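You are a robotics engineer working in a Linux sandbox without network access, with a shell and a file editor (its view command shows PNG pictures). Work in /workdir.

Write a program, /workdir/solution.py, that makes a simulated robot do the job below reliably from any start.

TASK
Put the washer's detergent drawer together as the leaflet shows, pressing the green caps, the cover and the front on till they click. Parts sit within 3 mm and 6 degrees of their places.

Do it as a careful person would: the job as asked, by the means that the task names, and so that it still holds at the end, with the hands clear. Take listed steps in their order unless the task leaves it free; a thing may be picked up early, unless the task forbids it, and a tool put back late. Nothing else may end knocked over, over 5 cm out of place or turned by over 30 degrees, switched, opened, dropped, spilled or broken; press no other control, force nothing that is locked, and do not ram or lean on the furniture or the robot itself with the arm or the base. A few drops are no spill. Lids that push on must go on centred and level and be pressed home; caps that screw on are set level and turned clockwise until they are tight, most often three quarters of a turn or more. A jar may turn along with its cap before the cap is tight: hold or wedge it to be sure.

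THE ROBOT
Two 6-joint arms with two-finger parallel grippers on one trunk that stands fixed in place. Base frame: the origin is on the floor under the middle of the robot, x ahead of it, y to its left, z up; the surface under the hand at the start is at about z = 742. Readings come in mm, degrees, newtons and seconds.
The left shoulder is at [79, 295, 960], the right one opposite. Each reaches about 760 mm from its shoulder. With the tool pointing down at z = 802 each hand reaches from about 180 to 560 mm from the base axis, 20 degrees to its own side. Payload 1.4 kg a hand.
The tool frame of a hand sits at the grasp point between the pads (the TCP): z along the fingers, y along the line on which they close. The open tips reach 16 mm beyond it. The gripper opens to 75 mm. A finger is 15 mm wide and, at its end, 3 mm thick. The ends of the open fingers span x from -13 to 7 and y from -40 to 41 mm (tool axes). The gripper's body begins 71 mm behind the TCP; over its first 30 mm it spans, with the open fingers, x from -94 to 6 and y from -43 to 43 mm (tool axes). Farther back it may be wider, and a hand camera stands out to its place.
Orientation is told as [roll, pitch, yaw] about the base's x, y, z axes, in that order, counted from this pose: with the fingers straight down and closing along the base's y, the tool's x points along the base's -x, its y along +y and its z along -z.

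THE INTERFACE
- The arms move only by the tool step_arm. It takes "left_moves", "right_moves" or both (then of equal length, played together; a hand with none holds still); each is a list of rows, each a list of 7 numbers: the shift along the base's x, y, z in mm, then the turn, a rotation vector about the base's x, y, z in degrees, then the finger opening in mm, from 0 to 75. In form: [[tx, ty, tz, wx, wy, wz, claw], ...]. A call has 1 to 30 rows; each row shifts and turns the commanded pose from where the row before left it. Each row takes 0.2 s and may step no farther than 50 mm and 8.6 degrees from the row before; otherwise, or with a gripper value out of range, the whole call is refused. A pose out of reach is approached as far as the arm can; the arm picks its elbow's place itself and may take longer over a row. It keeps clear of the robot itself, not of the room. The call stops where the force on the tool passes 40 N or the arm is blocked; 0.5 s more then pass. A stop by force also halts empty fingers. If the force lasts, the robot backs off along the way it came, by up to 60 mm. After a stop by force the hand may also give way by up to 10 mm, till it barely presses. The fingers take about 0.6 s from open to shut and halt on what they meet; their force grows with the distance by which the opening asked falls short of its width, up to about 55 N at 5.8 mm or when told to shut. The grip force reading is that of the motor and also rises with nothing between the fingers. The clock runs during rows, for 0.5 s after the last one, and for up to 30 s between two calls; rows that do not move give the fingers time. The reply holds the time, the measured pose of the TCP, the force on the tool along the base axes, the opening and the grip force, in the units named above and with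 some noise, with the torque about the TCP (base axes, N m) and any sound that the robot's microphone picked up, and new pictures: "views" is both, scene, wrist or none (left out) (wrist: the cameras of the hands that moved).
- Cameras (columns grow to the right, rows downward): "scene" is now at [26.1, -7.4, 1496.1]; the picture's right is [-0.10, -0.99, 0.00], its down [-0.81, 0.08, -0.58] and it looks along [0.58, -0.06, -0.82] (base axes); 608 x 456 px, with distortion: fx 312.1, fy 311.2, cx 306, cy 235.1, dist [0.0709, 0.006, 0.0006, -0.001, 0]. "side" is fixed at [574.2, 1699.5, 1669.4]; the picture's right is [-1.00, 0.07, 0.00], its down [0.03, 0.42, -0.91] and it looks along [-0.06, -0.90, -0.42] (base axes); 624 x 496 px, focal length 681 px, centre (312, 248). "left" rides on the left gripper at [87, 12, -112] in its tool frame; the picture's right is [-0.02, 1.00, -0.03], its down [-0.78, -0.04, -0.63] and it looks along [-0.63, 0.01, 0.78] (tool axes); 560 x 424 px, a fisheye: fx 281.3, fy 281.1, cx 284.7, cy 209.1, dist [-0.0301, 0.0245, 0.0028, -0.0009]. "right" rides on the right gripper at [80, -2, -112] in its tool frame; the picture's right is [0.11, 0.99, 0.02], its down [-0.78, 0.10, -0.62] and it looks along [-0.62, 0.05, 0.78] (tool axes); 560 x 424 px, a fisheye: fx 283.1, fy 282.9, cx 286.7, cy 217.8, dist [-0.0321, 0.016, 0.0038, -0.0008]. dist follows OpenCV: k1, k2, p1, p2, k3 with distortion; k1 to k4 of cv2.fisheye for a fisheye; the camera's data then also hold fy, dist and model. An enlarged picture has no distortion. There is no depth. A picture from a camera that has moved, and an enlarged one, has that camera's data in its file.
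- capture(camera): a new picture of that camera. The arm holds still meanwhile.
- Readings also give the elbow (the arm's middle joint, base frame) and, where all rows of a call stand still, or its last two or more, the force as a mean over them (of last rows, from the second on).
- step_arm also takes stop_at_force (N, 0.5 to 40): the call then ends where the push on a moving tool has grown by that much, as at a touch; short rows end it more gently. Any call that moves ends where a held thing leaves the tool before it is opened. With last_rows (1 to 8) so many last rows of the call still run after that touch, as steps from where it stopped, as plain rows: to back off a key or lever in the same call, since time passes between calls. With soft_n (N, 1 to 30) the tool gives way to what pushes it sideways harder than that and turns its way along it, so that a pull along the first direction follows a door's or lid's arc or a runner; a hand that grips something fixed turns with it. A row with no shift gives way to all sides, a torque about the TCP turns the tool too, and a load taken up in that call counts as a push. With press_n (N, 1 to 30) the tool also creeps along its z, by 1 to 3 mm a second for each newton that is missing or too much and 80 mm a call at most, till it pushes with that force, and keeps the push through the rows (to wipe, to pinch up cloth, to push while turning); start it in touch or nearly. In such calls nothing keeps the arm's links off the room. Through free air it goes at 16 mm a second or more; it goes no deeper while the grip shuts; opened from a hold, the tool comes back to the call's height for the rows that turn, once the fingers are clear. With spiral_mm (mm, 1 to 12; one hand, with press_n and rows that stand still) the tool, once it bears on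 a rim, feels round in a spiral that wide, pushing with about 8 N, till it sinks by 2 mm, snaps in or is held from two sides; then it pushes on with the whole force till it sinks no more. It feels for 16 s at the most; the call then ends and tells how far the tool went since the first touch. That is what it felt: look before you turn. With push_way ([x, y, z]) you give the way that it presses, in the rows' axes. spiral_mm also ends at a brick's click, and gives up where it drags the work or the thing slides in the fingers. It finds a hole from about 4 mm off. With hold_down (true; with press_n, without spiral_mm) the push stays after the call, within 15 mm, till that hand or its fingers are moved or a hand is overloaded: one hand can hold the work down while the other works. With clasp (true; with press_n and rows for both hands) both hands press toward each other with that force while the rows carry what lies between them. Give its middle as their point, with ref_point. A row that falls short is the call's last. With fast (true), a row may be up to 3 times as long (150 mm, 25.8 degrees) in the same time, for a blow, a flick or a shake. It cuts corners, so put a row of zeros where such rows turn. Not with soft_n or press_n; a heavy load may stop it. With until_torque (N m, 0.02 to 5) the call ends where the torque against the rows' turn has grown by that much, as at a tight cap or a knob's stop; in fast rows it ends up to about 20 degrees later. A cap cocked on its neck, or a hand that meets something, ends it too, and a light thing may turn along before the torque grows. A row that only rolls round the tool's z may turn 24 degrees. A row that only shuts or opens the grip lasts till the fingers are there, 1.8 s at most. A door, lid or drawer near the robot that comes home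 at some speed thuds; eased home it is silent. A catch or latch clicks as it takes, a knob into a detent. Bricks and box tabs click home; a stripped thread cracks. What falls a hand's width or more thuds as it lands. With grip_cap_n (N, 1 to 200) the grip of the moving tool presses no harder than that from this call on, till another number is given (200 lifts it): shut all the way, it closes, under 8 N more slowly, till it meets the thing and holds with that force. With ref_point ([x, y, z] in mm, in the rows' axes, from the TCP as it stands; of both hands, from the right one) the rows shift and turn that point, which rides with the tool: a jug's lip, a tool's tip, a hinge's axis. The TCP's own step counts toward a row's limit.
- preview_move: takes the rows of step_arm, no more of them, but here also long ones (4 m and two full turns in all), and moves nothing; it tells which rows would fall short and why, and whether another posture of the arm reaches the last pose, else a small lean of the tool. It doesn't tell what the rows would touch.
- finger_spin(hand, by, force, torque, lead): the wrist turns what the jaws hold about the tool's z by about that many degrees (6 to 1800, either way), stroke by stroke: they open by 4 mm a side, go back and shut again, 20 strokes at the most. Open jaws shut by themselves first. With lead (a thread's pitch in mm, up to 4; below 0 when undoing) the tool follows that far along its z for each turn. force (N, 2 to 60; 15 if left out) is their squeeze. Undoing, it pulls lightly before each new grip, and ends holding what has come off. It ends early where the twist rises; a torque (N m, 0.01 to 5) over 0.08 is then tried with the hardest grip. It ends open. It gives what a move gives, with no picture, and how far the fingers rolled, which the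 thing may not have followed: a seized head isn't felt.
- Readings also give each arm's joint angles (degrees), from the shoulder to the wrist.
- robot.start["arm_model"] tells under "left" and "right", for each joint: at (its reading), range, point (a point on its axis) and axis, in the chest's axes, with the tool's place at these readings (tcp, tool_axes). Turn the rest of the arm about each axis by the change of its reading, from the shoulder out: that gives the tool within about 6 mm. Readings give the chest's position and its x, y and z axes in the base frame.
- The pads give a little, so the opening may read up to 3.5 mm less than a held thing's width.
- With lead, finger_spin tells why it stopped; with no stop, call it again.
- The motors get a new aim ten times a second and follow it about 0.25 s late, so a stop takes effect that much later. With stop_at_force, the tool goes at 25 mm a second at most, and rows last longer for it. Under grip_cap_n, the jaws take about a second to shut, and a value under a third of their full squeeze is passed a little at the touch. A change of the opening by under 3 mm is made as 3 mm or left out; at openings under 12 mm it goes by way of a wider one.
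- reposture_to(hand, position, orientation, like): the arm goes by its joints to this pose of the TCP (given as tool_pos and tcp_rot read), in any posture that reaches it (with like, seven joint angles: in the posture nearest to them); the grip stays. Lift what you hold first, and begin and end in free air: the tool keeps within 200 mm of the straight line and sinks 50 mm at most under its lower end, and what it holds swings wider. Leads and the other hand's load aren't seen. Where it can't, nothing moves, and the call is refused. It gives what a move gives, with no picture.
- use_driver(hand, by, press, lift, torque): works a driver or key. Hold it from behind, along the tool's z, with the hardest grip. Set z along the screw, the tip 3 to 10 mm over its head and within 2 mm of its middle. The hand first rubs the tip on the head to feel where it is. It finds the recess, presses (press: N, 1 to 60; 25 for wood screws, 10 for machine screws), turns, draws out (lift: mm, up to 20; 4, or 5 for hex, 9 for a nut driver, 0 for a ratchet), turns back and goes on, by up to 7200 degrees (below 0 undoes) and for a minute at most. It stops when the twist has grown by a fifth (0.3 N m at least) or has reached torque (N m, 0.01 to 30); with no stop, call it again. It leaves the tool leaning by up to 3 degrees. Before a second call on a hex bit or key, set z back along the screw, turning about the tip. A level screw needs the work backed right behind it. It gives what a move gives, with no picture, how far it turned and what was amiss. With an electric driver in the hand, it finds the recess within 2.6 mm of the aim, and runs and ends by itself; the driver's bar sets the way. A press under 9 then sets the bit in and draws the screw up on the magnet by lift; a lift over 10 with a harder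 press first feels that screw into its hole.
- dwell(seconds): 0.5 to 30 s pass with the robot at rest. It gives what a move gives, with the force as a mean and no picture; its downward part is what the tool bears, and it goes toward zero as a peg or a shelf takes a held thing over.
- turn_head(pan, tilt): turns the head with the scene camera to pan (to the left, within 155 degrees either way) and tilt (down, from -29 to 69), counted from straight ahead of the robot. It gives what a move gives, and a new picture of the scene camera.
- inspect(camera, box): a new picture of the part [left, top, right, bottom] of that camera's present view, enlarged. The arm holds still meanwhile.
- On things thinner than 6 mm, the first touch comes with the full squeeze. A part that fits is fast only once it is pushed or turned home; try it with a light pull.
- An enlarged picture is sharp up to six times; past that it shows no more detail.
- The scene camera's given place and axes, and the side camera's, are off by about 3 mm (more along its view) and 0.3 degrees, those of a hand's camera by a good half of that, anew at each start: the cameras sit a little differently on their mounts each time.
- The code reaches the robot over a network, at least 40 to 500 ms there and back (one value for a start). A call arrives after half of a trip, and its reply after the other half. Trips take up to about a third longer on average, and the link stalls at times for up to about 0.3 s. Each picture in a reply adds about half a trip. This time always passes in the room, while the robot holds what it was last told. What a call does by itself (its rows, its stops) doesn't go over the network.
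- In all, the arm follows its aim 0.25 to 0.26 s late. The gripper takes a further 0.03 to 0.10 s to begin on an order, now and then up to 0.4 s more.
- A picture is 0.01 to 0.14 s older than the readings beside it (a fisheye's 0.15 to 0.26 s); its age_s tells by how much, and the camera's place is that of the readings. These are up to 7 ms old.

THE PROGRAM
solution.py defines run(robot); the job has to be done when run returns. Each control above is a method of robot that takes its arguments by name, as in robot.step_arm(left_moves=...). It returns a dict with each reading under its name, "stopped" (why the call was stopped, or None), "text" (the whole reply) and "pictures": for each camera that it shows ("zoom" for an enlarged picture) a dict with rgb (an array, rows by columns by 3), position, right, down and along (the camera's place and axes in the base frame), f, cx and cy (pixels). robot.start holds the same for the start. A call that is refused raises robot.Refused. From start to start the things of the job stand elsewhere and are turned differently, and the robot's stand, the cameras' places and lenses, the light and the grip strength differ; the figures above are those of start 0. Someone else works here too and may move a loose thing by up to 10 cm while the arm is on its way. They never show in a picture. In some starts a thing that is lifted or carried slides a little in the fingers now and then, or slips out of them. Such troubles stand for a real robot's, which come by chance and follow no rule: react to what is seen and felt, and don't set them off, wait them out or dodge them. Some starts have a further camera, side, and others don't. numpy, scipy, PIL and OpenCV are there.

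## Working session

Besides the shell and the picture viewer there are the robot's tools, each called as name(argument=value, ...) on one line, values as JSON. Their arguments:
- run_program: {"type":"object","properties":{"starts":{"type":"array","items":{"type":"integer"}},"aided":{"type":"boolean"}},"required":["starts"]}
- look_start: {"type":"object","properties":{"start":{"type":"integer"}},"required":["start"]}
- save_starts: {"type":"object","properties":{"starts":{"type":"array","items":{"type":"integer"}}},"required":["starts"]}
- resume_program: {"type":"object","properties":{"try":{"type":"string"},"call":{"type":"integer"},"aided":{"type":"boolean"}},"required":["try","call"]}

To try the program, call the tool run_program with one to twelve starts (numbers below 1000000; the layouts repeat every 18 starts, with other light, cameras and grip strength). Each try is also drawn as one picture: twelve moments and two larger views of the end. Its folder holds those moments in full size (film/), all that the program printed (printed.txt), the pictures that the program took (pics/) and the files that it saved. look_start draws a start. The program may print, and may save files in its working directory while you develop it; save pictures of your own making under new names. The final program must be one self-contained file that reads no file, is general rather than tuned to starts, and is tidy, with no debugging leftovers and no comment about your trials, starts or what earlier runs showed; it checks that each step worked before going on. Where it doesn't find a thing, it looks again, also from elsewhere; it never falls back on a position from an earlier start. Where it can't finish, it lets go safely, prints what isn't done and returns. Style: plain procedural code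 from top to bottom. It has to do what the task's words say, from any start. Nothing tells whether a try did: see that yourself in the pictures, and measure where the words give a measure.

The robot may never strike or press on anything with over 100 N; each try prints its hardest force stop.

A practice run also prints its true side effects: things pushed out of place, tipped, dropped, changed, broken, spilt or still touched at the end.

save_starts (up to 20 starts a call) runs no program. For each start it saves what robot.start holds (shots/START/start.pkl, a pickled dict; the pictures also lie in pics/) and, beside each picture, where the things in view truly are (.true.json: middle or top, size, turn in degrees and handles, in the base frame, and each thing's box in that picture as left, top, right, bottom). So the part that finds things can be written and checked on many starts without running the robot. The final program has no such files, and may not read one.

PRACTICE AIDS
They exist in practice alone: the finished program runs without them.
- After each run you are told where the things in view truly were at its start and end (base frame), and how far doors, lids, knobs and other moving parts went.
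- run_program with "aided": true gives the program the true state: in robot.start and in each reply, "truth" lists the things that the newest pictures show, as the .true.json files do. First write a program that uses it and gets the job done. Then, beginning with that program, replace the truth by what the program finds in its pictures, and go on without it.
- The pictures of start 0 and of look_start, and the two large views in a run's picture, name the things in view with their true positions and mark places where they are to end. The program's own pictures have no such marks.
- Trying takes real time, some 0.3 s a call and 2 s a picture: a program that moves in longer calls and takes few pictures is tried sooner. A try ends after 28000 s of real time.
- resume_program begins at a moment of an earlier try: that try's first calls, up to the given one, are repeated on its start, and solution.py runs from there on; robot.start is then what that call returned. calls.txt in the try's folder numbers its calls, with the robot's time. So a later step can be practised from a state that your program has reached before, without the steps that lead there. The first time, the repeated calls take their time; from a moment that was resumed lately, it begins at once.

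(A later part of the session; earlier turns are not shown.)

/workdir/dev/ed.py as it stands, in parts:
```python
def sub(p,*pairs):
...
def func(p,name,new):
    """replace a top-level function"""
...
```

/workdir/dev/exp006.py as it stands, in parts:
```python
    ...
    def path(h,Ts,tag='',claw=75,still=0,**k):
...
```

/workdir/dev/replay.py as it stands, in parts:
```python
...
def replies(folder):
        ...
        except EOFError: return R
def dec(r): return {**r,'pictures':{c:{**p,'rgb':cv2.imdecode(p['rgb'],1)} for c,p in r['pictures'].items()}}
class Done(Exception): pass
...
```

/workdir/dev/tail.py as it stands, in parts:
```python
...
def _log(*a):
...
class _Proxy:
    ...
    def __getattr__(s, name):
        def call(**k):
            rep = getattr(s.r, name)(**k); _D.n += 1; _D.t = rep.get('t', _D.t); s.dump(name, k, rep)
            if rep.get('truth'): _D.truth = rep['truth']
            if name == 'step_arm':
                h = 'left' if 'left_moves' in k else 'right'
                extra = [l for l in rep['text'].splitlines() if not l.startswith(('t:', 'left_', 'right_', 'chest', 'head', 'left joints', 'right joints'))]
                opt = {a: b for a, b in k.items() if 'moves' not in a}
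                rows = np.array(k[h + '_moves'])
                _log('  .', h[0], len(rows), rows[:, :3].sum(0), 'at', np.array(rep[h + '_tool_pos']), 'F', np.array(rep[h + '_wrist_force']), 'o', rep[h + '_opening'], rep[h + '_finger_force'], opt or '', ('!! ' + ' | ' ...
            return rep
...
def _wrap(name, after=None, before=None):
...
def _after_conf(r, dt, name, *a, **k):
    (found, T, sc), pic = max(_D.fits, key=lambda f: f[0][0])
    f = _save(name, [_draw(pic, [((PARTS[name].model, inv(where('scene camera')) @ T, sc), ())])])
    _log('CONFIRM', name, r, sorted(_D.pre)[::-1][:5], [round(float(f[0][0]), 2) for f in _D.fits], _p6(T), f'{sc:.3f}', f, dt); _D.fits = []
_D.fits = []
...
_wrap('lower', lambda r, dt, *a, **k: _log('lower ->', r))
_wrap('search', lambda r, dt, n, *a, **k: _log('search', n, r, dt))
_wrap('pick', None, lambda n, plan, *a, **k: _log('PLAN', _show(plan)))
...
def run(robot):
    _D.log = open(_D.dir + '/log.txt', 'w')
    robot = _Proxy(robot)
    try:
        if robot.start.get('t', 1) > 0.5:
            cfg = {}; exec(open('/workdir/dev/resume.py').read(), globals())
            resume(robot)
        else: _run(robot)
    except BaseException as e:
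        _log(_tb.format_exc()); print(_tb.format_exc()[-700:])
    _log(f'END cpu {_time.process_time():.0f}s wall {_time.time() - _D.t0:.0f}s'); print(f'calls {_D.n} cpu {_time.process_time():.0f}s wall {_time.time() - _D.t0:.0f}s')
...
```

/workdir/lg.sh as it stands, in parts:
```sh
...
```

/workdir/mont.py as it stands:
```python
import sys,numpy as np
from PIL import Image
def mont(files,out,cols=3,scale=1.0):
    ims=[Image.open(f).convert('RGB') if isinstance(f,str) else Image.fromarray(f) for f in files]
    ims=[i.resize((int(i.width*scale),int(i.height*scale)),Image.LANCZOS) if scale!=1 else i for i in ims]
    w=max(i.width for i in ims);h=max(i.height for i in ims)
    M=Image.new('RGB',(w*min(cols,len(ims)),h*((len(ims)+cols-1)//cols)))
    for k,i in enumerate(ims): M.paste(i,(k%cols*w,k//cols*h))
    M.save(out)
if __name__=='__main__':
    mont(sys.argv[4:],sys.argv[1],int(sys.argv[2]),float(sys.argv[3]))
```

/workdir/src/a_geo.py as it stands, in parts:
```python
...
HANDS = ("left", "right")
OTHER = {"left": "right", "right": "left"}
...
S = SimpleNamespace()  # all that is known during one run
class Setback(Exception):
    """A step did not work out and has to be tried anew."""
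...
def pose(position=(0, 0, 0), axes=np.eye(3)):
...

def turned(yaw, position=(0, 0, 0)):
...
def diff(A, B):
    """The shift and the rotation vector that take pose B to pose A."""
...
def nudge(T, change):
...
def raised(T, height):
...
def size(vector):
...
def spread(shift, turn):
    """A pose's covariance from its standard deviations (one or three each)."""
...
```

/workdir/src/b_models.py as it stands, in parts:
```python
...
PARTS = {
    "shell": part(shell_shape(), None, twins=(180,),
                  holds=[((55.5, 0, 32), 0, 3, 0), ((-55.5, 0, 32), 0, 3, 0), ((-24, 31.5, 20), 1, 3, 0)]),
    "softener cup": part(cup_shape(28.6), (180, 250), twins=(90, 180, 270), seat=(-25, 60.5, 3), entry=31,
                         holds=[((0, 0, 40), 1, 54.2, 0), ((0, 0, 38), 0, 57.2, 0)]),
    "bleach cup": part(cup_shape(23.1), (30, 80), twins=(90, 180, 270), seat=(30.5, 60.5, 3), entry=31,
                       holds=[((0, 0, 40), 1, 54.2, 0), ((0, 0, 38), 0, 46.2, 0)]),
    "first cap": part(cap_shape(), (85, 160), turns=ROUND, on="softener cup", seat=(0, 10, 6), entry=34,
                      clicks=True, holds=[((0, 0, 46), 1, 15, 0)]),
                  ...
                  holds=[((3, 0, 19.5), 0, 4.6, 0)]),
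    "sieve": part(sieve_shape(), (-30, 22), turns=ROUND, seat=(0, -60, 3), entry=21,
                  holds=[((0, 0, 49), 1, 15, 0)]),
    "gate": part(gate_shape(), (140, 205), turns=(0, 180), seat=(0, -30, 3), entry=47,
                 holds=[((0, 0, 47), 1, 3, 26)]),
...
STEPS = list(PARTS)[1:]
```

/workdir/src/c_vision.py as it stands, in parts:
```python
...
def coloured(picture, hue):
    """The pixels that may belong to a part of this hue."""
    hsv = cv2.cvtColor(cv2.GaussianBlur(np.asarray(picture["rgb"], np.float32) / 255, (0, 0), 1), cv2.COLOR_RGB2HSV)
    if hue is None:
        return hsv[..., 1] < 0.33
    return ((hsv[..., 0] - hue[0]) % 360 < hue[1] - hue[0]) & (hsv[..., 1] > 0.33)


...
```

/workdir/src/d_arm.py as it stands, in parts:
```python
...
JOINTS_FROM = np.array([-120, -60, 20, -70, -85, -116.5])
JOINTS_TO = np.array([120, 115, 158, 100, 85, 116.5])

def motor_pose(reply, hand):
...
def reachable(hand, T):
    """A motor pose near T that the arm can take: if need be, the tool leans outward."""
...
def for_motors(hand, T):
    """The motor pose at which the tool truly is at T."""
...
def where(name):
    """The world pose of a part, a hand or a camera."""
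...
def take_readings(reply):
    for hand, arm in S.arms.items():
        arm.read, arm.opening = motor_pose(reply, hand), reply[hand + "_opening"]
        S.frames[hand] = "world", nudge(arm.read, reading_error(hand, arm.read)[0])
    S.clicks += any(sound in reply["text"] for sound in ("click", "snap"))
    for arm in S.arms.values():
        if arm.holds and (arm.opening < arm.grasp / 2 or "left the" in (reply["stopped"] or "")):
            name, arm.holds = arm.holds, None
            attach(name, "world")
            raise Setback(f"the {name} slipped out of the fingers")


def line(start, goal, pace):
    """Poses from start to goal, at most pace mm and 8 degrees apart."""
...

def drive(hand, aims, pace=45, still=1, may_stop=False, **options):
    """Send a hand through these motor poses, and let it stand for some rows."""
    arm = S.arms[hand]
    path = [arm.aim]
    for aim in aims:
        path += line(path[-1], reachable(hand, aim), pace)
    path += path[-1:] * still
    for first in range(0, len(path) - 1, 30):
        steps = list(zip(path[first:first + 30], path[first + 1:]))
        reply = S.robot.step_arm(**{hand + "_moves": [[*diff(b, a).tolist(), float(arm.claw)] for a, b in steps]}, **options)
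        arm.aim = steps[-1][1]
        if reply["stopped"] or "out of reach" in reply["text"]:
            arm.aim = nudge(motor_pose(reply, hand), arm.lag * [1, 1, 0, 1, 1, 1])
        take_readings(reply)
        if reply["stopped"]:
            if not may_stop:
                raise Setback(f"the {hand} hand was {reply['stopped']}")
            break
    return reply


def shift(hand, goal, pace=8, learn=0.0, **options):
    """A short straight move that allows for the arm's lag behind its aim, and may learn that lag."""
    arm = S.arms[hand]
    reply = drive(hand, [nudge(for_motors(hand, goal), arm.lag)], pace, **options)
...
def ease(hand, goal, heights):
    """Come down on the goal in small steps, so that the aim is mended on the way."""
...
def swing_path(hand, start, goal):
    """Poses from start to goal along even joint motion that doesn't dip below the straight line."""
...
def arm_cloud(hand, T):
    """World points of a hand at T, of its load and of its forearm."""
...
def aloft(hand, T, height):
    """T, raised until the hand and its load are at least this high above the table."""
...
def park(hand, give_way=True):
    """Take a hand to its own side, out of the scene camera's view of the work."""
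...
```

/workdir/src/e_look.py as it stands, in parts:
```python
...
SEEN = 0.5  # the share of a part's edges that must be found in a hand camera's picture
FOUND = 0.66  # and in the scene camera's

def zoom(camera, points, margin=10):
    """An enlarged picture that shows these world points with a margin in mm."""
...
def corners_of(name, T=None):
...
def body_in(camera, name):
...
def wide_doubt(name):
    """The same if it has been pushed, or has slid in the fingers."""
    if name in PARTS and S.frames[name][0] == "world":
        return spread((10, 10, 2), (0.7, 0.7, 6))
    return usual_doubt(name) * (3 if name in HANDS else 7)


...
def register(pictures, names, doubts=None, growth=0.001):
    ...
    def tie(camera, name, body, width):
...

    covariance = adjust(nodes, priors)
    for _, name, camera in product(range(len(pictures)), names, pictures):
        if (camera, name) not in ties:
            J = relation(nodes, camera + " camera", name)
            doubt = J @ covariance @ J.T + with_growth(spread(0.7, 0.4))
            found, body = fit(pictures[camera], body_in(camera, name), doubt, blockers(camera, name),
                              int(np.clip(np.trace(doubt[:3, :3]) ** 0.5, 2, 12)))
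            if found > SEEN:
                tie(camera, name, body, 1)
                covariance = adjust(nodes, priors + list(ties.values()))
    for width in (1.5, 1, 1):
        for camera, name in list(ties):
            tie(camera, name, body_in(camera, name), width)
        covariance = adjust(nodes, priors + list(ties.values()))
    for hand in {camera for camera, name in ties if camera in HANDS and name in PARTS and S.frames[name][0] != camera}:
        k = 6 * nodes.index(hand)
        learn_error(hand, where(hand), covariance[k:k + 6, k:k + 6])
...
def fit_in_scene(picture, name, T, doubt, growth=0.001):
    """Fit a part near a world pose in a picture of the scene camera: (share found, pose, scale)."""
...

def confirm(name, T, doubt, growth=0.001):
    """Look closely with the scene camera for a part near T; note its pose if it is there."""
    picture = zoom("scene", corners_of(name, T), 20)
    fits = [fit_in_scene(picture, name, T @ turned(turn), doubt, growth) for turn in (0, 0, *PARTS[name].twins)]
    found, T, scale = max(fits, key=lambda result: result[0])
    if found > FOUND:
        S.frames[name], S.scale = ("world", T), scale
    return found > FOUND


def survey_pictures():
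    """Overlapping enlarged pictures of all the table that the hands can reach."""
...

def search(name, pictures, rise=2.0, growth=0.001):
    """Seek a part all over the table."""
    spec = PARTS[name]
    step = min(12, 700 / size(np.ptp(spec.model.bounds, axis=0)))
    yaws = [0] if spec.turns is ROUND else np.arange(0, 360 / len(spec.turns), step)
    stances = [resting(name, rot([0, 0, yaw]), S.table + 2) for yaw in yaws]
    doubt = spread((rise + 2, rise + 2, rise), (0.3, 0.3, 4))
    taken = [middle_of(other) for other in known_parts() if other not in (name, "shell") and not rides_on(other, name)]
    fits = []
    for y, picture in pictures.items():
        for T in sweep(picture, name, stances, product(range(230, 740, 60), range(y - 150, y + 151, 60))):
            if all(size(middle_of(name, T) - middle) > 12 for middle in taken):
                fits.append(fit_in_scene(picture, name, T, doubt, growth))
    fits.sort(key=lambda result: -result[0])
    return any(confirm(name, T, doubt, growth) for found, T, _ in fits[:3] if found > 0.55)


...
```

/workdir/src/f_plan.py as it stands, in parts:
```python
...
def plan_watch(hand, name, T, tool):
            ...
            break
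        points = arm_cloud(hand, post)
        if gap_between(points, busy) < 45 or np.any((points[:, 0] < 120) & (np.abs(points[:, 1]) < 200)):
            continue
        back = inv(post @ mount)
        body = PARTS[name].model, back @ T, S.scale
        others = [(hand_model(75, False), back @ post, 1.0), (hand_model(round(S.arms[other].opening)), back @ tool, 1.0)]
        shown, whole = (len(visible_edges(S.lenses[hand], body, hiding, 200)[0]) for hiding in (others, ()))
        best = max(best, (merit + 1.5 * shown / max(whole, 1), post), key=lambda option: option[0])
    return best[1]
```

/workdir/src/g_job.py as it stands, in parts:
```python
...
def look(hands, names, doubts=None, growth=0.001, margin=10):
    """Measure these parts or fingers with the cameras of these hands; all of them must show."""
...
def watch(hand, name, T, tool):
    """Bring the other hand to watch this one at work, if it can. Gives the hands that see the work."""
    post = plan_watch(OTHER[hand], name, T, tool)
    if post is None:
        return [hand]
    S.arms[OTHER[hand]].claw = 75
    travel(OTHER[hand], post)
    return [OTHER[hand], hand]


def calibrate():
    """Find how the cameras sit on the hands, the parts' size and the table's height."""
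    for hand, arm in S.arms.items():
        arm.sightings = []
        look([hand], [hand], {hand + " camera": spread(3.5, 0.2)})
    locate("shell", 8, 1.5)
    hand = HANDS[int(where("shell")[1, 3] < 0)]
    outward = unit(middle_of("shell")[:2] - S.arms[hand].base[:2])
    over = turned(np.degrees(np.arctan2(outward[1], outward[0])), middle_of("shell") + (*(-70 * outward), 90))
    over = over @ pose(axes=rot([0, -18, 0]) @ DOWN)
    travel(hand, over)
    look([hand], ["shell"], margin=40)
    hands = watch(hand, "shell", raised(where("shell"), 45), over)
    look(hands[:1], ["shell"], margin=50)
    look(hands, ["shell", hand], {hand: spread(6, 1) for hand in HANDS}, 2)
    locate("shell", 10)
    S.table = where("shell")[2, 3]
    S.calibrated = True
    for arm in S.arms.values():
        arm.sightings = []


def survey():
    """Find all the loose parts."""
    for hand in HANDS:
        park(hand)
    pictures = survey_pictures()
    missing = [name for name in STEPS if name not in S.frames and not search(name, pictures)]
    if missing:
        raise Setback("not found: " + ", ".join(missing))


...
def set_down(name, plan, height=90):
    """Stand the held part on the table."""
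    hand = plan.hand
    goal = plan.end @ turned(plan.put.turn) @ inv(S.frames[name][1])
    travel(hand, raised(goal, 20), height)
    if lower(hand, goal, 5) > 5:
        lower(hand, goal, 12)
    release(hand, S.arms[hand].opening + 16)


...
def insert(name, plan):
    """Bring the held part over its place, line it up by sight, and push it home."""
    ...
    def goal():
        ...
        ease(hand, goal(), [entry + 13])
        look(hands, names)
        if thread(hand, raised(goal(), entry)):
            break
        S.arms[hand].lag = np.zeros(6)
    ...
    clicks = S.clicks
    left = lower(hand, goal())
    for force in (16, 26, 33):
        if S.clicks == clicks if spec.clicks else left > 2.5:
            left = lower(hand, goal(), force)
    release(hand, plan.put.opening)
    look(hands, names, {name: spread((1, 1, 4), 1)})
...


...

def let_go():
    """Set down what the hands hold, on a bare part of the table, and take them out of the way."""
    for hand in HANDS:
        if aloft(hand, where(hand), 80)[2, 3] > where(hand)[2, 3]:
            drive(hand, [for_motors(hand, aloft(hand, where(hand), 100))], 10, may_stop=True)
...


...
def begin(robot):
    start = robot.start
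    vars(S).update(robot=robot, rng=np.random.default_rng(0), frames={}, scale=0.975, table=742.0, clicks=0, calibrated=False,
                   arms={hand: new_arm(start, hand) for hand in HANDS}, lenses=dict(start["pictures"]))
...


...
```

View /tmp/a.png

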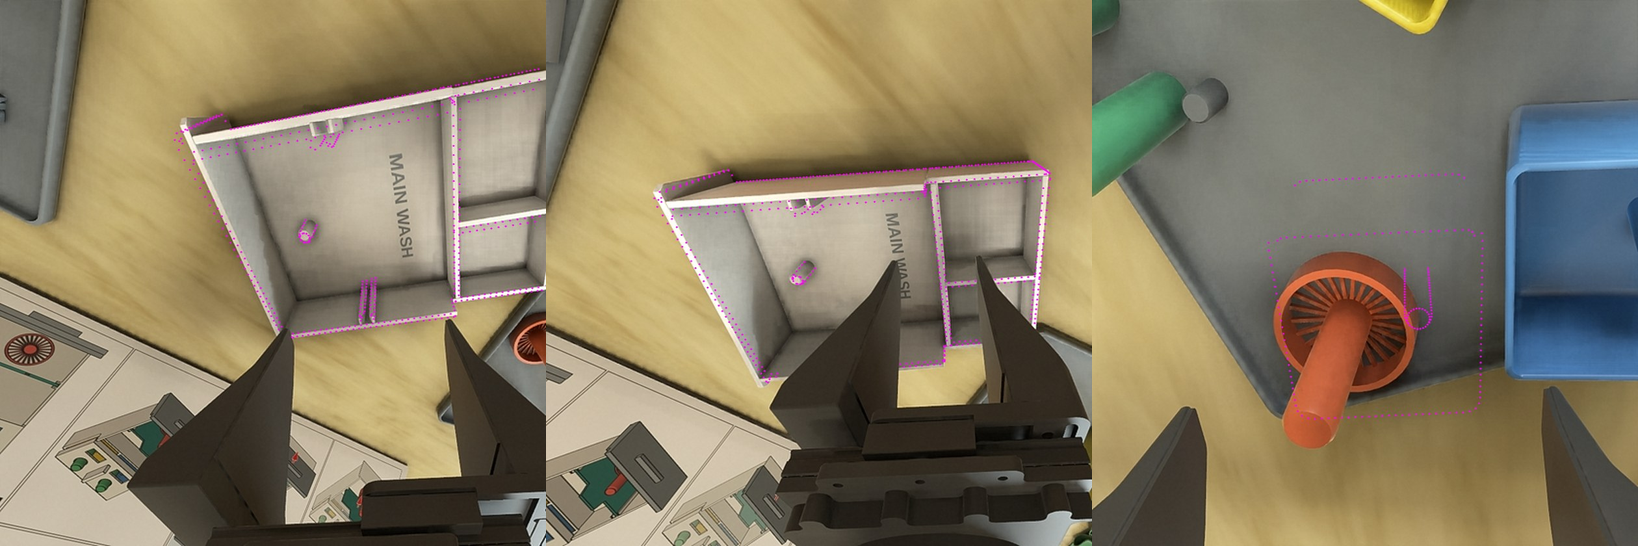

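```bash
cd /workdir && ls runs/017_start33/pics | tr '\n' ' ' | cut -c1-900; echo; V=1 ./lg.sh 017_start30 180 204 | cut -c1-330; V=1 ./lg.sh 017_start32 236 250 | cut -c1-250;  V=1 ./lg.sh 017_start32 284 290 | cut -c1-330
```

```text
000_left.json 000_left.png 000_right.json 000_right.png 000_scene.json 000_scene.png 000_side.json 000_side.png 001_scene.json 001_scene.png 002_zoom.json 002_zoom.png 003_zoom.json 003_zoom.png 007_zoom.json 007_zoom.png 008_zoom.json 008_zoom.png 009_zoom.json 009_zoom.png 010_zoom.json 010_zoom.png 015_zoom.json 015_zoom.png 019_zoom.json 019_zoom.png 020_zoom.json 020_zoom.png 021_zoom.json 021_zoom.png 028_zoom.json 028_zoom.png 029_zoom.json 029_zoom.png 030_zoom.json 030_zoom.png 031_zoom.json 031_zoom.png 032_zoom.json 032_zoom.png 034_zoom.json 034_zoom.png 035_zoom.json 035_zoom.png 036_zoom.json 036_zoom.png 038_zoom.json 038_zoom.png 039_zoom.json 039_zoom.png 040_zoom.json 040_zoom.png 042_zoom.json 042_zoom.png 043_zoom.json 043_zoom.png 044_zoom.json 044_zoom.png 045_zoom.json 045_zoom.png 046_zoom.json 046_zoom.png 047_zoom.json 047_zoom.png 048_zoom.json 048_zoom.png 049

180 REG ['right', 'left'] {'shell': 0.87, 'softener cup': 0.95, 'first cap': 0.85} (1.5s)
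180 shell [357.1 -2.6 741.8 -0.4 -0.2 -134.7] moved [4.1 -1.8 -0.4 0.3 0.4 0]
180 softener cup [416.9 -27.5 743.7 -0.4 -0.1 -134.6] moved [-0.3 0.1 -0.3 0.3 0 0.2] VS SEAT [0.5 -0.4 -0.6 0 0 0.1]
180 first cap [425.1 -34.0 751.9 -0.4 0.4 -149.5] moved [1.2 -1.0 1.5 0.4 1.8 0] VS SEAT [-1.1 0.4 2.2 -0.1 0.6 -14.9]
180 > fit_part second cap
180 PLAN left cost 15 lean 0 w 15 pick 0/35 put 15/22 end [385.6 -74.3 751.9 -0.2 -0.2 -135.0]
180 > pick second cap
181 . l 30 [-23.4 369.0 12.7] at [411.7 336.4 849.2] F [2.5 -0.1 -0.5] o 75.1 0.1 
182 . l 1 [0 0 0] at [411.7 336.4 849.2] F [2.5 -1.2 0.3] o 75.1 0.2 
183 REG ['left'] {'second cap': 0.83} (0.1s)
183 second cap [409.1 341.7 743.1 0.1 0.2 1.7] moved [-0.6 -0.1 0.2 0 0 -0.2]
184 . l 3 [-2.6 1.2 -11.0] at [407.7 338.0 838.8] F [1.6 0.5 -0.1] o 40.0 0.1 
185 REG ['left'] {'second cap': 0.79} (0.1s)
185 second cap [408.8 341.7 743.1 0 0.2 1.7] moved [-0.2 0 0 0 -0.1 0]
186 . l 2 [-0.1 0.7 -5.3] at [408.0 338.5 835.9] F [0.4 0.4 0.6] o 35.1 0 
187 . l 3 [-0.1 0.4 -8.6] at [408.9 338.7 828.0] F [-0.1 -0.7 1.3] o 35.1 0 
188 . l 3 [-0.6 0.3 -13.1] at [409.4 339.2 815.2] F [3.9 -0.7 0.3] o 35.1 0 
189 . l 2 [-0.9 0 -6.7] at [407.2 339.4 809.6] F [0.3 0.5 0.3] o 35.1 0.1 
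190 . l 2 [0.4 -0.1 -5.4] at [407.1 338.6 802.4] F [-3.5 0 0.7] o 22.9 0.1 
191 . l 4 [0 0 0] at [407.5 338.7 802.2] F [-0.1 -0.4 1.6] o 13.6 43.6 {'grip_cap_n': 45} 
192 . l 6 [0.1 -0.1 24.4] at [405.4 338.7 821.2] F [-0.5 -0.3 -2.0] o 13.6 43.4 
193 REG ['left'] {'second cap': 0.76} (0.1s)
193 second cap [407.4 340.8 760.8 -0.4 0 1.8] moved [-1.7 -0.2 -0.9 0.3 -0.8 -0.2]
193 > insert second cap
194 . l 30 [10.7 -360.7 64.6] at [420.1 -20.5 889.8] F [8.7 -9.3 0.9] o 13.6 43.7 
195 . l 6 [-27.2 -47.1 -12.3] at [392.5 -67.2 878.5] F [6.7 -8.4 0.8] o 13.6 43.6 
195 plan_watch (array([505.7, -171.9, 931.1]), array([7.0, 39.9, 50.6, 83.6, -39.6, -80.9])) (0.5s)
196 . l 30 [-62.6 546.1 86.3] at [329.8 478.2 963.1] F [8.7 3.3 1.5] o 13.6 43.2 
197 . l 15 [-176.9 39.8 -12.2] at [153.3 518.5 950.6] F [0.9 1.1 0.2] o 13.6 43.4 
198 . r 20 [212.0 48.6 2.3] at [508.0 -170.4 931.1] F [-3.6 0.6 0.3] o 75.1 0 
200 REG ['right', 'left'] {'shell': 0.84, 'bleach cup': 0.9, 'second cap': 0.76} (0.3s)
200 shell [357.3 -2.9 741.8 -0.4 -0.2 -134.5] moved [0.2 -0.3 0 0.1 0 0.2]
200 bleach cup [379.7 -67.2 745.1 0.7 -0.4 -134.2] moved [-0.7 0.4 -0.8 0.9 -0.3 0.5] VS SEAT [-0.2 0.7 0.6 1.1 -0.3 0.2]
200 second cap [151.3 533.0 887.4 -0.2 -4.3 57.4] moved [-2.3 0.3 2.7 0.1 -0.9 0.2]
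201 . l 30 [90.0 -218.8 -35.4] at [241.6 300.1 914.7] F [2.2 1.6 -0.7] o 13.6 43.7 
202 . l 30 [90.0 -218.8 -35.4] at [250.0 278.9 911.0] F [-1.7 1.7 -0.3] o 13.6 43.1 !! left hand out of reach, approached as far as the arm can: row 4 (row 4: joint 6 at its end (1 is at the shoulder); short by 9.0 mm and 2.0 degrees)
203 . l 21 [60.0 -145.9 -23.6] at [250.0 278.9 911.0] F [0.1 0.5 0.2] o 13.6 43.8 !! left hand out of reach, approached as far as the arm can: row 1 (row 1: joint 6 at its end (1 is at the shoulder); short by 8.0 mm and 2.0 degrees)
236 REG ['right', 'left'] {'shell': 0.83, 'sieve': 0.87} (1.3s)
236 shell [324.7 46.1 739.4 -0.4 0.2 45.8] moved [-0.3 0.1 0 0.1 0 0]
236 sieve [372.4 4.5 817.4 -0.4 -2.5 -44.1] moved [-0.1 0 0.2 0.2 0.1 0] VS SEAT [3.1 -3.7 74.6 -0.2 -2.1 -89.9]
237 . l 7 [-2.5 -0.7 -41.3] at [367.7 13.3 834.2] F [-0.1 -0.8 0.7] o 14.0 42.8 
239 REG ['right', 'left'] {'shell': 0.85, 'sieve': 0.89} (1.3s)
239 shell [324.7 46.2 739.3 -0.4 0.2 45.8] moved [-0.1 0.1 -0.1 0 0 0]
239 sieve [371.7 3.7 777.8 -0.2 -1.6 -43.9] moved [0.1 0 -0.3 -0.2 0.1 -0.1] VS SEAT [2.1 -3.7 35.0 0.1 -1.1 -89.8]
240 . l 2 [-1.7 0.1 -5.6] at [365.4 14.9 828.0] F [-3.8 3.5 0] o 14.0 42.6 
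241 . l 2 [-0.5 -0.9 -2.7] at [365.7 14.2 825.6] F [-0.1 0.2 0.4] o 14.0 42.8 
242 . l 2 [-0.7 -0.5 -2.6] at [364.9 13.3 824.3] F [-0.3 0.5 0.7] o 14.0 42.2 
243 . l 6 [-0.2 0.1 -9.8] at [364.0 12.8 813.2] F [-0.7 0.1 0.9] o 14.0 42.2 
243 THREAD True 4 [0.3 -0.1 3.9 0.1] [-0.6 -0.6 -7.3 -0.1]
244 . l 10 [0.4 0.6 -33.5] at [363.9 13.5 811.7] F [0.2 0 -1.2] o 14.0 41.8 {'stop_at_force': 7} !! stopped in row 2 (left hand)
244 lower -> 12.227046793251475
245 . l 14 [0.6 0.1 -48.9] at [363.4 14.7 802.2] F [0.8 -0.8 0.1] o 14.0 41.9 {'stop_at_force': 16} !! stopped in row 14 (left hand)
245 lower -> 2.678698152539255
246 . l 16 [1.1 -1.0 -59.4] at [364.1 14.4 798.5] F [-3.9 2.8 22.9] o 14.0 42.2 {'stop_at_force': 26} 
246 lower -> -0.9580637552031703
246 > release left 25
247 . l 4 [0 0 0] at [363.6 13.7 786.6] F [-1.0 0.9 0.2] o 25.0 0 {'grip_cap_n': 200} !! stops so far: 1, the hardest at 75 N | stopped in row 1 (left hand): the force on the tool passed its limit at 75 N (the readings are from after the stop); the c
247 SETBACK release the left hand was stopped in row 1 (left hand): the force on the tool passed its limit at 75 N (the readings are from after the stop); the commanded pose is now the measured one
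247 > let_go
248 . l 8 [3.6 2.2 66.1] at [368.5 12.8 843.6] F [-0.1 -1.1 -0.5] o 25.0 0.1 !! stops so far: 1, the hardest at 75 N
249 . l 30 [-211.0 506.6 97.4] at [161.1 519.3 945.8] F [2.9 3.1 2.3] o 25.0 0.1 !! stops so far: 1, the hardest at 75 N
250 . l 3 [-2.9 -0.1 -0.1] at [157.4 519.9 945.1] F [1.6 1.1 0.5] o 25.0 0.2 !! stops so far: 1, the hardest at 75 N
285 REG ['right', 'left'] {'shell': 0.84, 'sieve': 0.82} (0.7s)
285 shell [320.9 47.6 739.5 -0.3 0.2 45.0] moved [0.1 0.2 0 0 0 0]
285 sieve [363.9 4.5 743.7 -0.4 -0.9 -44.9] moved [0 0 0.9 -0.4 -0.1 0.2] VS SEAT [-0.1 -0.9 0.8 -0.2 -0.6 -89.9]
285 > fit_part gate
285 PLAN right cost 1 lean 0 w 3 pick 1/23 put 0/13 end [342.2 26.4 742.7 -0.3 0.2 45.0]
285 > pick gate
286 . l 30 [-166.0 505.2 134.1] at [365.7 10.5 835.8] F [0.5 -0.3 -1.1] o 25.0 0.1 !! left hand out of reach, approached as far as the arm can: row 3 (row 3: the arm would meet the other arm; short by 10.0 mm and 0 degrees) | stops so far: 1, the hardest at 75
287 . l 6 [-45.8 3.1 -0.7] at [323.5 13.3 838.4] F [2.1 -0.8 -0.2] o 25.0 0 !! stops so far: 1, the hardest at 75 N
287 SETBACK pick the left hand did not arrive
287 > let_go
288 . l 30 [-166.7 502.4 107.5] at [157.4 516.5 947.4] F [3.8 5.6 3.0] o 25.0 0.1 !! stops so far: 1, the hardest at 75 N
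289 . l 3 [-2.9 0.2 0.1] at [153.2 517.0 947.0] F [1.5 0.7 0.1] o 25.0 0.1 !! stops so far: 1, the hardest at 75 N
290 . r 30 [-357.3 -385.8 15.8] at [156.6 -520.7 953.8] F [-0.1 -0.8 0.9] o 74.5 0.1 !! stops so far: 1, the hardest at 75 N
```

```bash
cd /workdir && V=1 W=420 ./lg.sh 017_start30 505 508; python3 - <<'EOF'
import sys; sys.path.insert(0,'dev')
from replay import *
R=replies('017_start33')
from mont import mont
ims=[dec(R[i][2])['pictures']['zoom']['rgb'] for i in (22,23,24,25)]
mont(ims,'/tmp/a.png',2,1.2)
R=replies('017_start30'); print(R[505][2]['left_joint angles'], joint_angles if 0 else '')
EOF
```

```text
505 . l 3 [2.8 0.9 0] at [213.3 285.2 856.6] F [1.5 0.4 -1.0] o 13.6 43.3 
505 THREAD False 16 [-180.0 365.1 19.0 -52.9] [-180.2 364.8 19.0 -52.9] [-180.2 364.8 19.0 -52.9] [-180.3 365.9 20.1 -52.4] [-180.3 365.9 20.1 -52.4] [-180.3 365.9 20.1 -52.4] [-180.3 365.9 20.1 -52.4] [-180.3 365.9 20.1 -52.4] [-180.3 365.9 20.1 -52.4] [-180.3 365.9 20.1 -52.4] [-180.3 365.9 20.1 -52.4] [-181.2 365.9 19.0 -51.9] [-181.2 365.9 19.0 -51.9] [-180.9 366.1 19.2 -51.8]
505 SETBACK insert the second cap does not go in
505 > let_go
506 . l 30 [-137.6 258.8 39.9] at [212.6 285.4 856.3] F [3.6 -2.8 0.8] o 13.6 43.3 !! left hand out of reach, approached as far as the arm can: row 1 (row 1: the arm would meet the robot's body; short by 8.0 mm and 1.0 degrees)
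507 . l 13 [-55.0 103.5 16.0] at [212.7 285.8 856.1] F [1.1 -2.8 -0.3] o 13.6 43.6 !! left hand out of reach, approached as far as the arm can: row 1 (row 1: the arm would meet the robot's body; short by 10.0 mm and 2.0 degrees)
508 . l 30 [-62.7 234.2 94.0] at [212.5 285.7 856.5] F [1.9 -5.4 -2.9] o 13.6 43.2 !! left hand out of reach, approached as far as the arm can: row 1 (row 1: the arm would meet the robot's body; short by 10.0 mm and 1.0 degrees)
508 SETBACK let_go the left hand did not arrive
508 > let_go
[-41.1, -27.9, 0.0, 163.4, 51.8, 62.3, 117.8] 
```

View /tmp/a.png

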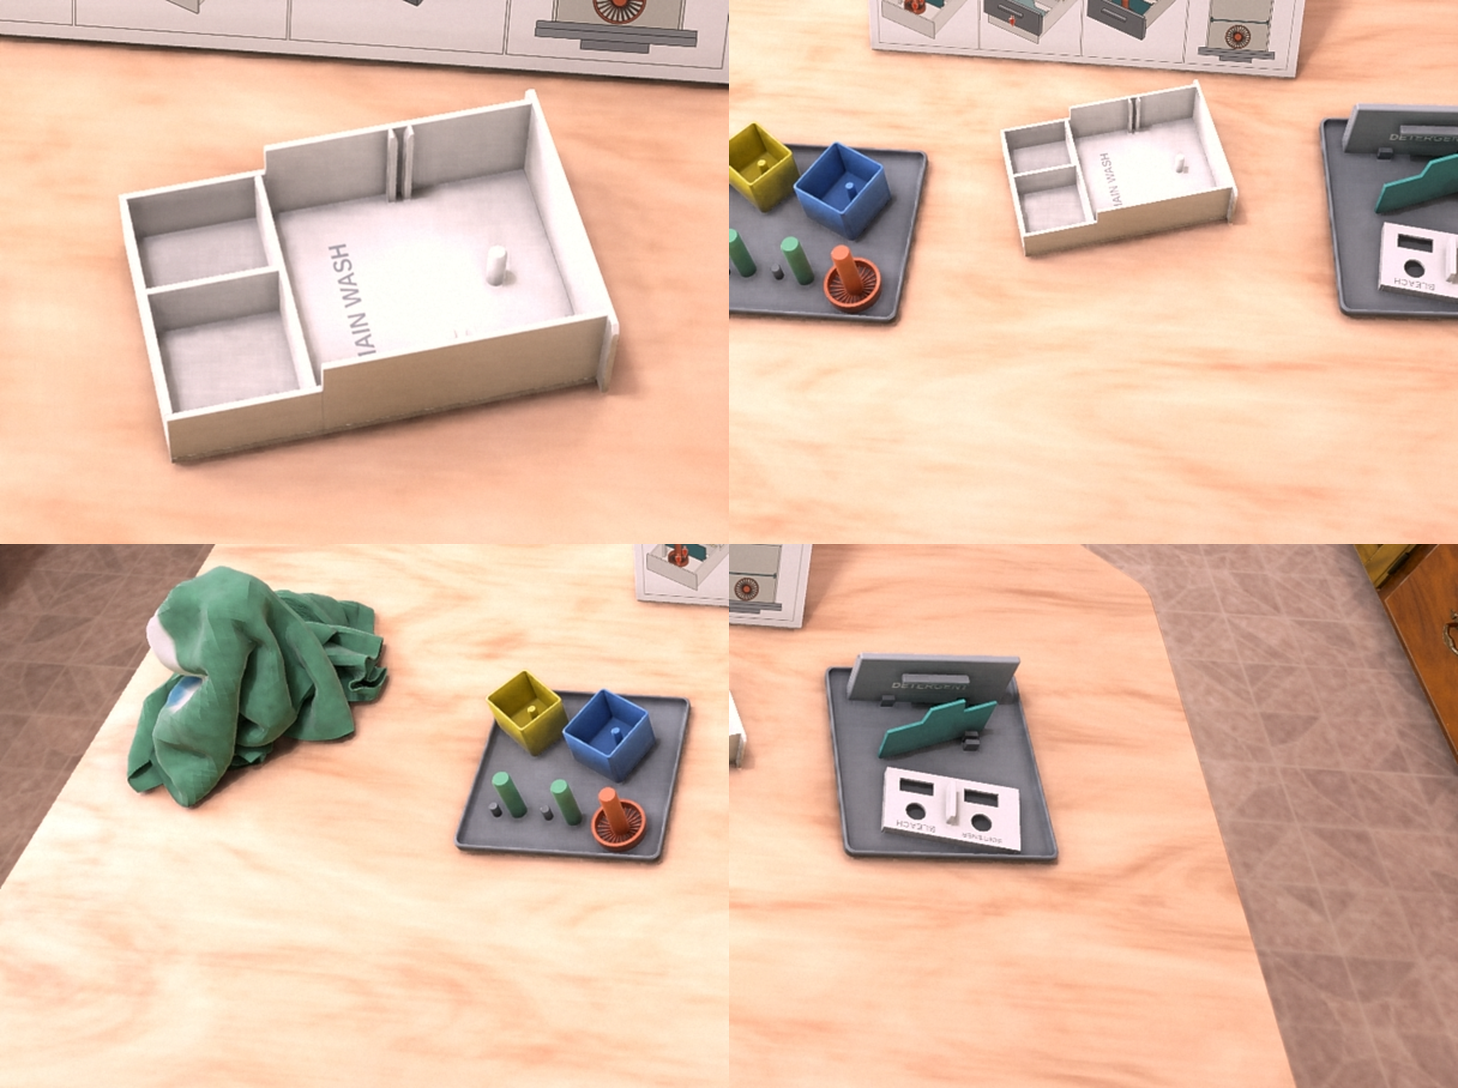

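```bash
cd /workdir && cat > /tmp/e.py <<'EOF'
import sys; sys.path.insert(0,'/workdir/dev')
from ed import *
sub('c_vision.py','''    return ((hsv[..., 0] - hue[0]) % 360 < hue[1] - hue[0]) & (hsv[..., 1] > 0.33)
''','''    return ((hsv[..., 0] - hue[0]) % 360 < hue[1] - hue[0]) & (hsv[..., 1] > (0.3 if hue[0] < 60 else 0.14))
''')
sub('b_models.py','(85, 160)','(75, 175)','(140, 205)','(130, 215)','(180, 250)','(170, 255)','(30, 80)','(25, 85)','(-30, 22)','(-30, 26)')
sub('d_arm.py','115, 158, 100','115, 148, 100')
func('d_arm.py','drive','''
def drive(hand, aims, pace=45, still=1, may_stop=False, **options):
    """Send a hand through these motor poses, and let it stand for some rows."""
    arm = S.arms[hand]
    path = [arm.aim]
    for aim in aims:
        path += line(path[-1], reachable(hand, aim), pace)
    path += path[-1:] * still
    for first in range(0, len(path) - 1, 30):
        steps = list(zip(path[first:first + 30], path[first + 1:]))
        reply = S.robot.step_arm(**{hand + "_moves": [[*diff(b, a).tolist(), float(arm.claw)] for a, b in steps]}, **options)
        fell_short = "out of reach" in reply["text"]
        arm.aim = steps[-1][1]
        if reply["stopped"] or fell_short:
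            arm.aim = nudge(motor_pose(reply, hand), arm.lag * [1, 1, 0, 1, 1, 1])
        take_readings(reply)
        if fell_short and size(diff(steps[-1][1], arm.read)) > 20 and not may_stop:
            raise Setback(f"the {hand} hand did not arrive")
        if reply["stopped"] and not may_stop:
            raise Setback(f"the {hand} hand met something")
        if reply["stopped"]:
            break
    return reply
''')
func('d_arm.py','travel','''
def route(hand, goal, height):
    """Motor poses that rise to this height above the table, swing round the other arm, and come
    down on the goal. None if the other arm is in the way."""
    arm, other = S.arms[hand], OTHER[hand]
    up, over, down = (reachable(hand, for_motors(hand, T))
                      for T in (aloft(hand, where(hand), height), aloft(hand, goal, height), goal))
    obstacle = cKDTree(arm_cloud(other, S.arms[other].read))

    def gap(T):
        return obstacle.query(arm_cloud(hand, T), distance_upper_bound=60)[0].min()

    def outward(T, angle):
        return reachable(hand, turned(angle * np.sign(arm.base[1]), arm.base) @ pose(-arm.base) @ T)

    for first, last in sorted(product((0, 20, 45), repeat=2), key=sum) if min(gap(over), gap(down)) > 30 else ():
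        stops = [up] + [outward(T, angle) for T, angle in ((up, first), (over, last)) if angle] + [over]
        way = [T for a, b in zip(stops, stops[1:]) for T in swing_path(hand, a, b)]
        least = min(38, gap(up) - 4, gap(over) - 4)
        if all(gap(T) > least for T in way):
            return line(arm.aim, up, 12) + way + line(over, down, 12)
    return None


def travel(hand, goal, height=90, give_way=True):
    """Take a hand to a distant goal; if need be, the other hand gives way."""
    arm = S.arms[hand]
    way = route(hand, goal, height)
    if not way and give_way:
        park(OTHER[hand], False)
        way = route(hand, goal, height)
    if not way:
        raise Setback("the arms are in each other's way")
    drive(hand, way)
    arm.lag = np.clip(diff(arm.aim, arm.read), -4, 4) / 2
    arm.aim = nudge(arm.read, 2 * arm.lag)
''')
sub('e_look.py','spread((10, 10, 2), (0.7, 0.7, 6))','spread((5, 5, 2), (0.7, 0.7, 4))',
'''            if found > SEEN:
                tie(''','''            change = diff(body[1], body_in(camera, name)[1])
            if found > SEEN and change @ np.linalg.solve(doubt[:6, :6], change) < 28:
                tie(''','FOUND = 0.66  # and in the scene camera\'s','FOUND = 0.62  # and in the scene camera\'s\nSURE = 0.8  # with this share, no other place needs to be considered')
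func('e_look.py','confirm','''
def confirm(name, T, doubt, growth=0.001):
    """Look closely with the scene camera for a part near T: (share found, pose, scale)."""
    picture = zoom("scene", corners_of(name, T), 20)
    fits = [fit_in_scene(picture, name, T @ turned(turn), doubt, growth) for turn in (0, *PARTS[name].twins) * 2]
    return max(fits, key=lambda result: result[0])
''')
sub('e_look.py','''def search(name, pictures, rise=2.0, growth=0.001):
    """Seek a part all over the table."""''','''def search(name, pictures, doubt, growth):
    """Seek a part all over the table. Gives the likeliest poses."""''','''    doubt = spread((rise + 2, rise + 2, rise), (0.3, 0.3, 4))
    taken''','    taken','''    return any(confirm(name, T, doubt, growth) for found, T, _ in fits[:3] if found > 0.55)
''','''    return [T for found, T, _ in fits[:3] if found > 0.5]
''')
func('e_look.py','locate','''
def locate(name, rise=2.0, growth=0.001, pictures=None):
    """Find a loose part with the scene camera: where it was last, or else anywhere."""
    doubt = spread((rise + 2, rise + 2, rise), (0.3, 0.3, 4))

    def places():
        if name in S.frames:
            yield where(name)
        yield from search(name, pictures or survey_pictures(), doubt, growth)

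    for hand in HANDS:
        park(hand)
    best = 0, None, None
    for T in places():
        best = max(best, confirm(name, T, doubt, growth), key=lambda result: result[0])
        if best[0] > min(SURE, S.shares.get(name, 1) - 0.05):
            break
    if best[0] < FOUND:
        raise Setback(f"the {name} was not found")
    S.shares[name], S.frames[name], S.scale = max(best[0], 0.72), ("world", best[1]), best[2]
''')
sub('f_plan.py','''        best = max(best, (merit + 1.5 * shown / max(whole, 1), post), key=lambda option: option[0])
''','''        merit += 1.5 * shown / max(whole, 1)
        if merit > best[0] and route(hand, post, 90):
            best = merit, post
''')
sub('g_job.py','    travel(OTHER[hand], post)','    travel(OTHER[hand], post, give_way=False)','frames={},','frames={}, shares={},',
'''    look(hands, ["shell", hand], {hand: spread(6, 1) for hand in HANDS}, 2)
    locate("shell", 10)
    S.table = where("shell")[2, 3]
    S.calibrated = True
    for arm in S.arms.values():
        arm.sightings = []
''','''    guess = S.scale
    look(hands, ["shell", hand], {hand: spread(6, 1) for hand in HANDS}, 2)
    # The fingers have shown the true size, and so how far the shell is from the scene camera.
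    farther = pose((S.scale / guess - 1) * (where("shell") - where("scene camera"))[:3, 3])
    for name in ("shell", *HANDS):
        S.frames[name] = "world", farther @ where(name)
    for arm in S.arms.values():
        arm.sightings = []
    S.table = where("shell")[2, 3]
    look(hands, ["shell"])
    S.calibrated = True
''','''    missing = [name for name in STEPS if name not in S.frames and not search(name, pictures)]
    if missing:
        raise Setback("not found: " + ", ".join(missing))
''','''    for name in STEPS:
        if name not in S.frames:
            locate(name, pictures=pictures)
''','''    left = lower(hand, goal())
    for force in (16, 26, 33):
        if S.clicks == clicks if spec.clicks else left > 2.5:
            left = lower(hand, goal(), force)
''','''    for force in (14, 22, 30):
        left = lower(hand, goal(), force)
        if S.clicks > clicks if spec.clicks else left < 4.5:
            break
''','''                let_go()
                for name in''','''                let_go()
                for arm in S.arms.values():
                    arm.sightings = []
                for name in''','''    for hand, arm in S.arms.items():
        arm.sightings = []
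        look([hand], [hand]''','''    for hand in HANDS:
        look([hand], [hand]''','''    if lower(hand, goal, 5) > 5:
        lower(hand, goal, 12)
''','''    ease(hand, goal, (12, 5, 0, -3))
''')
func('g_job.py','lower','''
def lower(hand, goal, force):
    """Go down toward the goal until the load pushes with this force, then ease off. Gives the height still missing."""
    if not shift(hand, raised(goal, -5 - 2 * force), 4, may_stop=True, stop_at_force=force)["stopped"]:
        shift(hand, raised(goal, where(hand)[2, 3] - goal[2, 3] - 2), 15)
    return where(hand)[2, 3] - goal[2, 3]
''')
sub('/workdir/dev/tail.py',"_log('CONFIRM', name, r, ","_log('CONFIRM', name, ","""_wrap('search', lambda r, dt, n, *a, **k: _log('search', n, r, dt))""","""_wrap('search', lambda r, dt, n, *a, **k: _log('search', n, len(r), dt))""","('t:', 'left_',","('stops so far', 't:', 'left_',")
EOF
python3 /tmp/e.py && ./mk.sh && cat > ev.sh <<'EOF'
#!/bin/bash
for d in /workdir/runs/$1*; do echo "== $(basename $d)"; grep -h "SETBACK\|Error\|END\|passed its limit\|THREAD False\|thud" $d/log.txt | sed 's/  */ /g; s/ at \[.*!!//' | cut -c1-${W:-130}; done
EOF
chmod +x ev.sh
```

```text
1495 solution.py
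```

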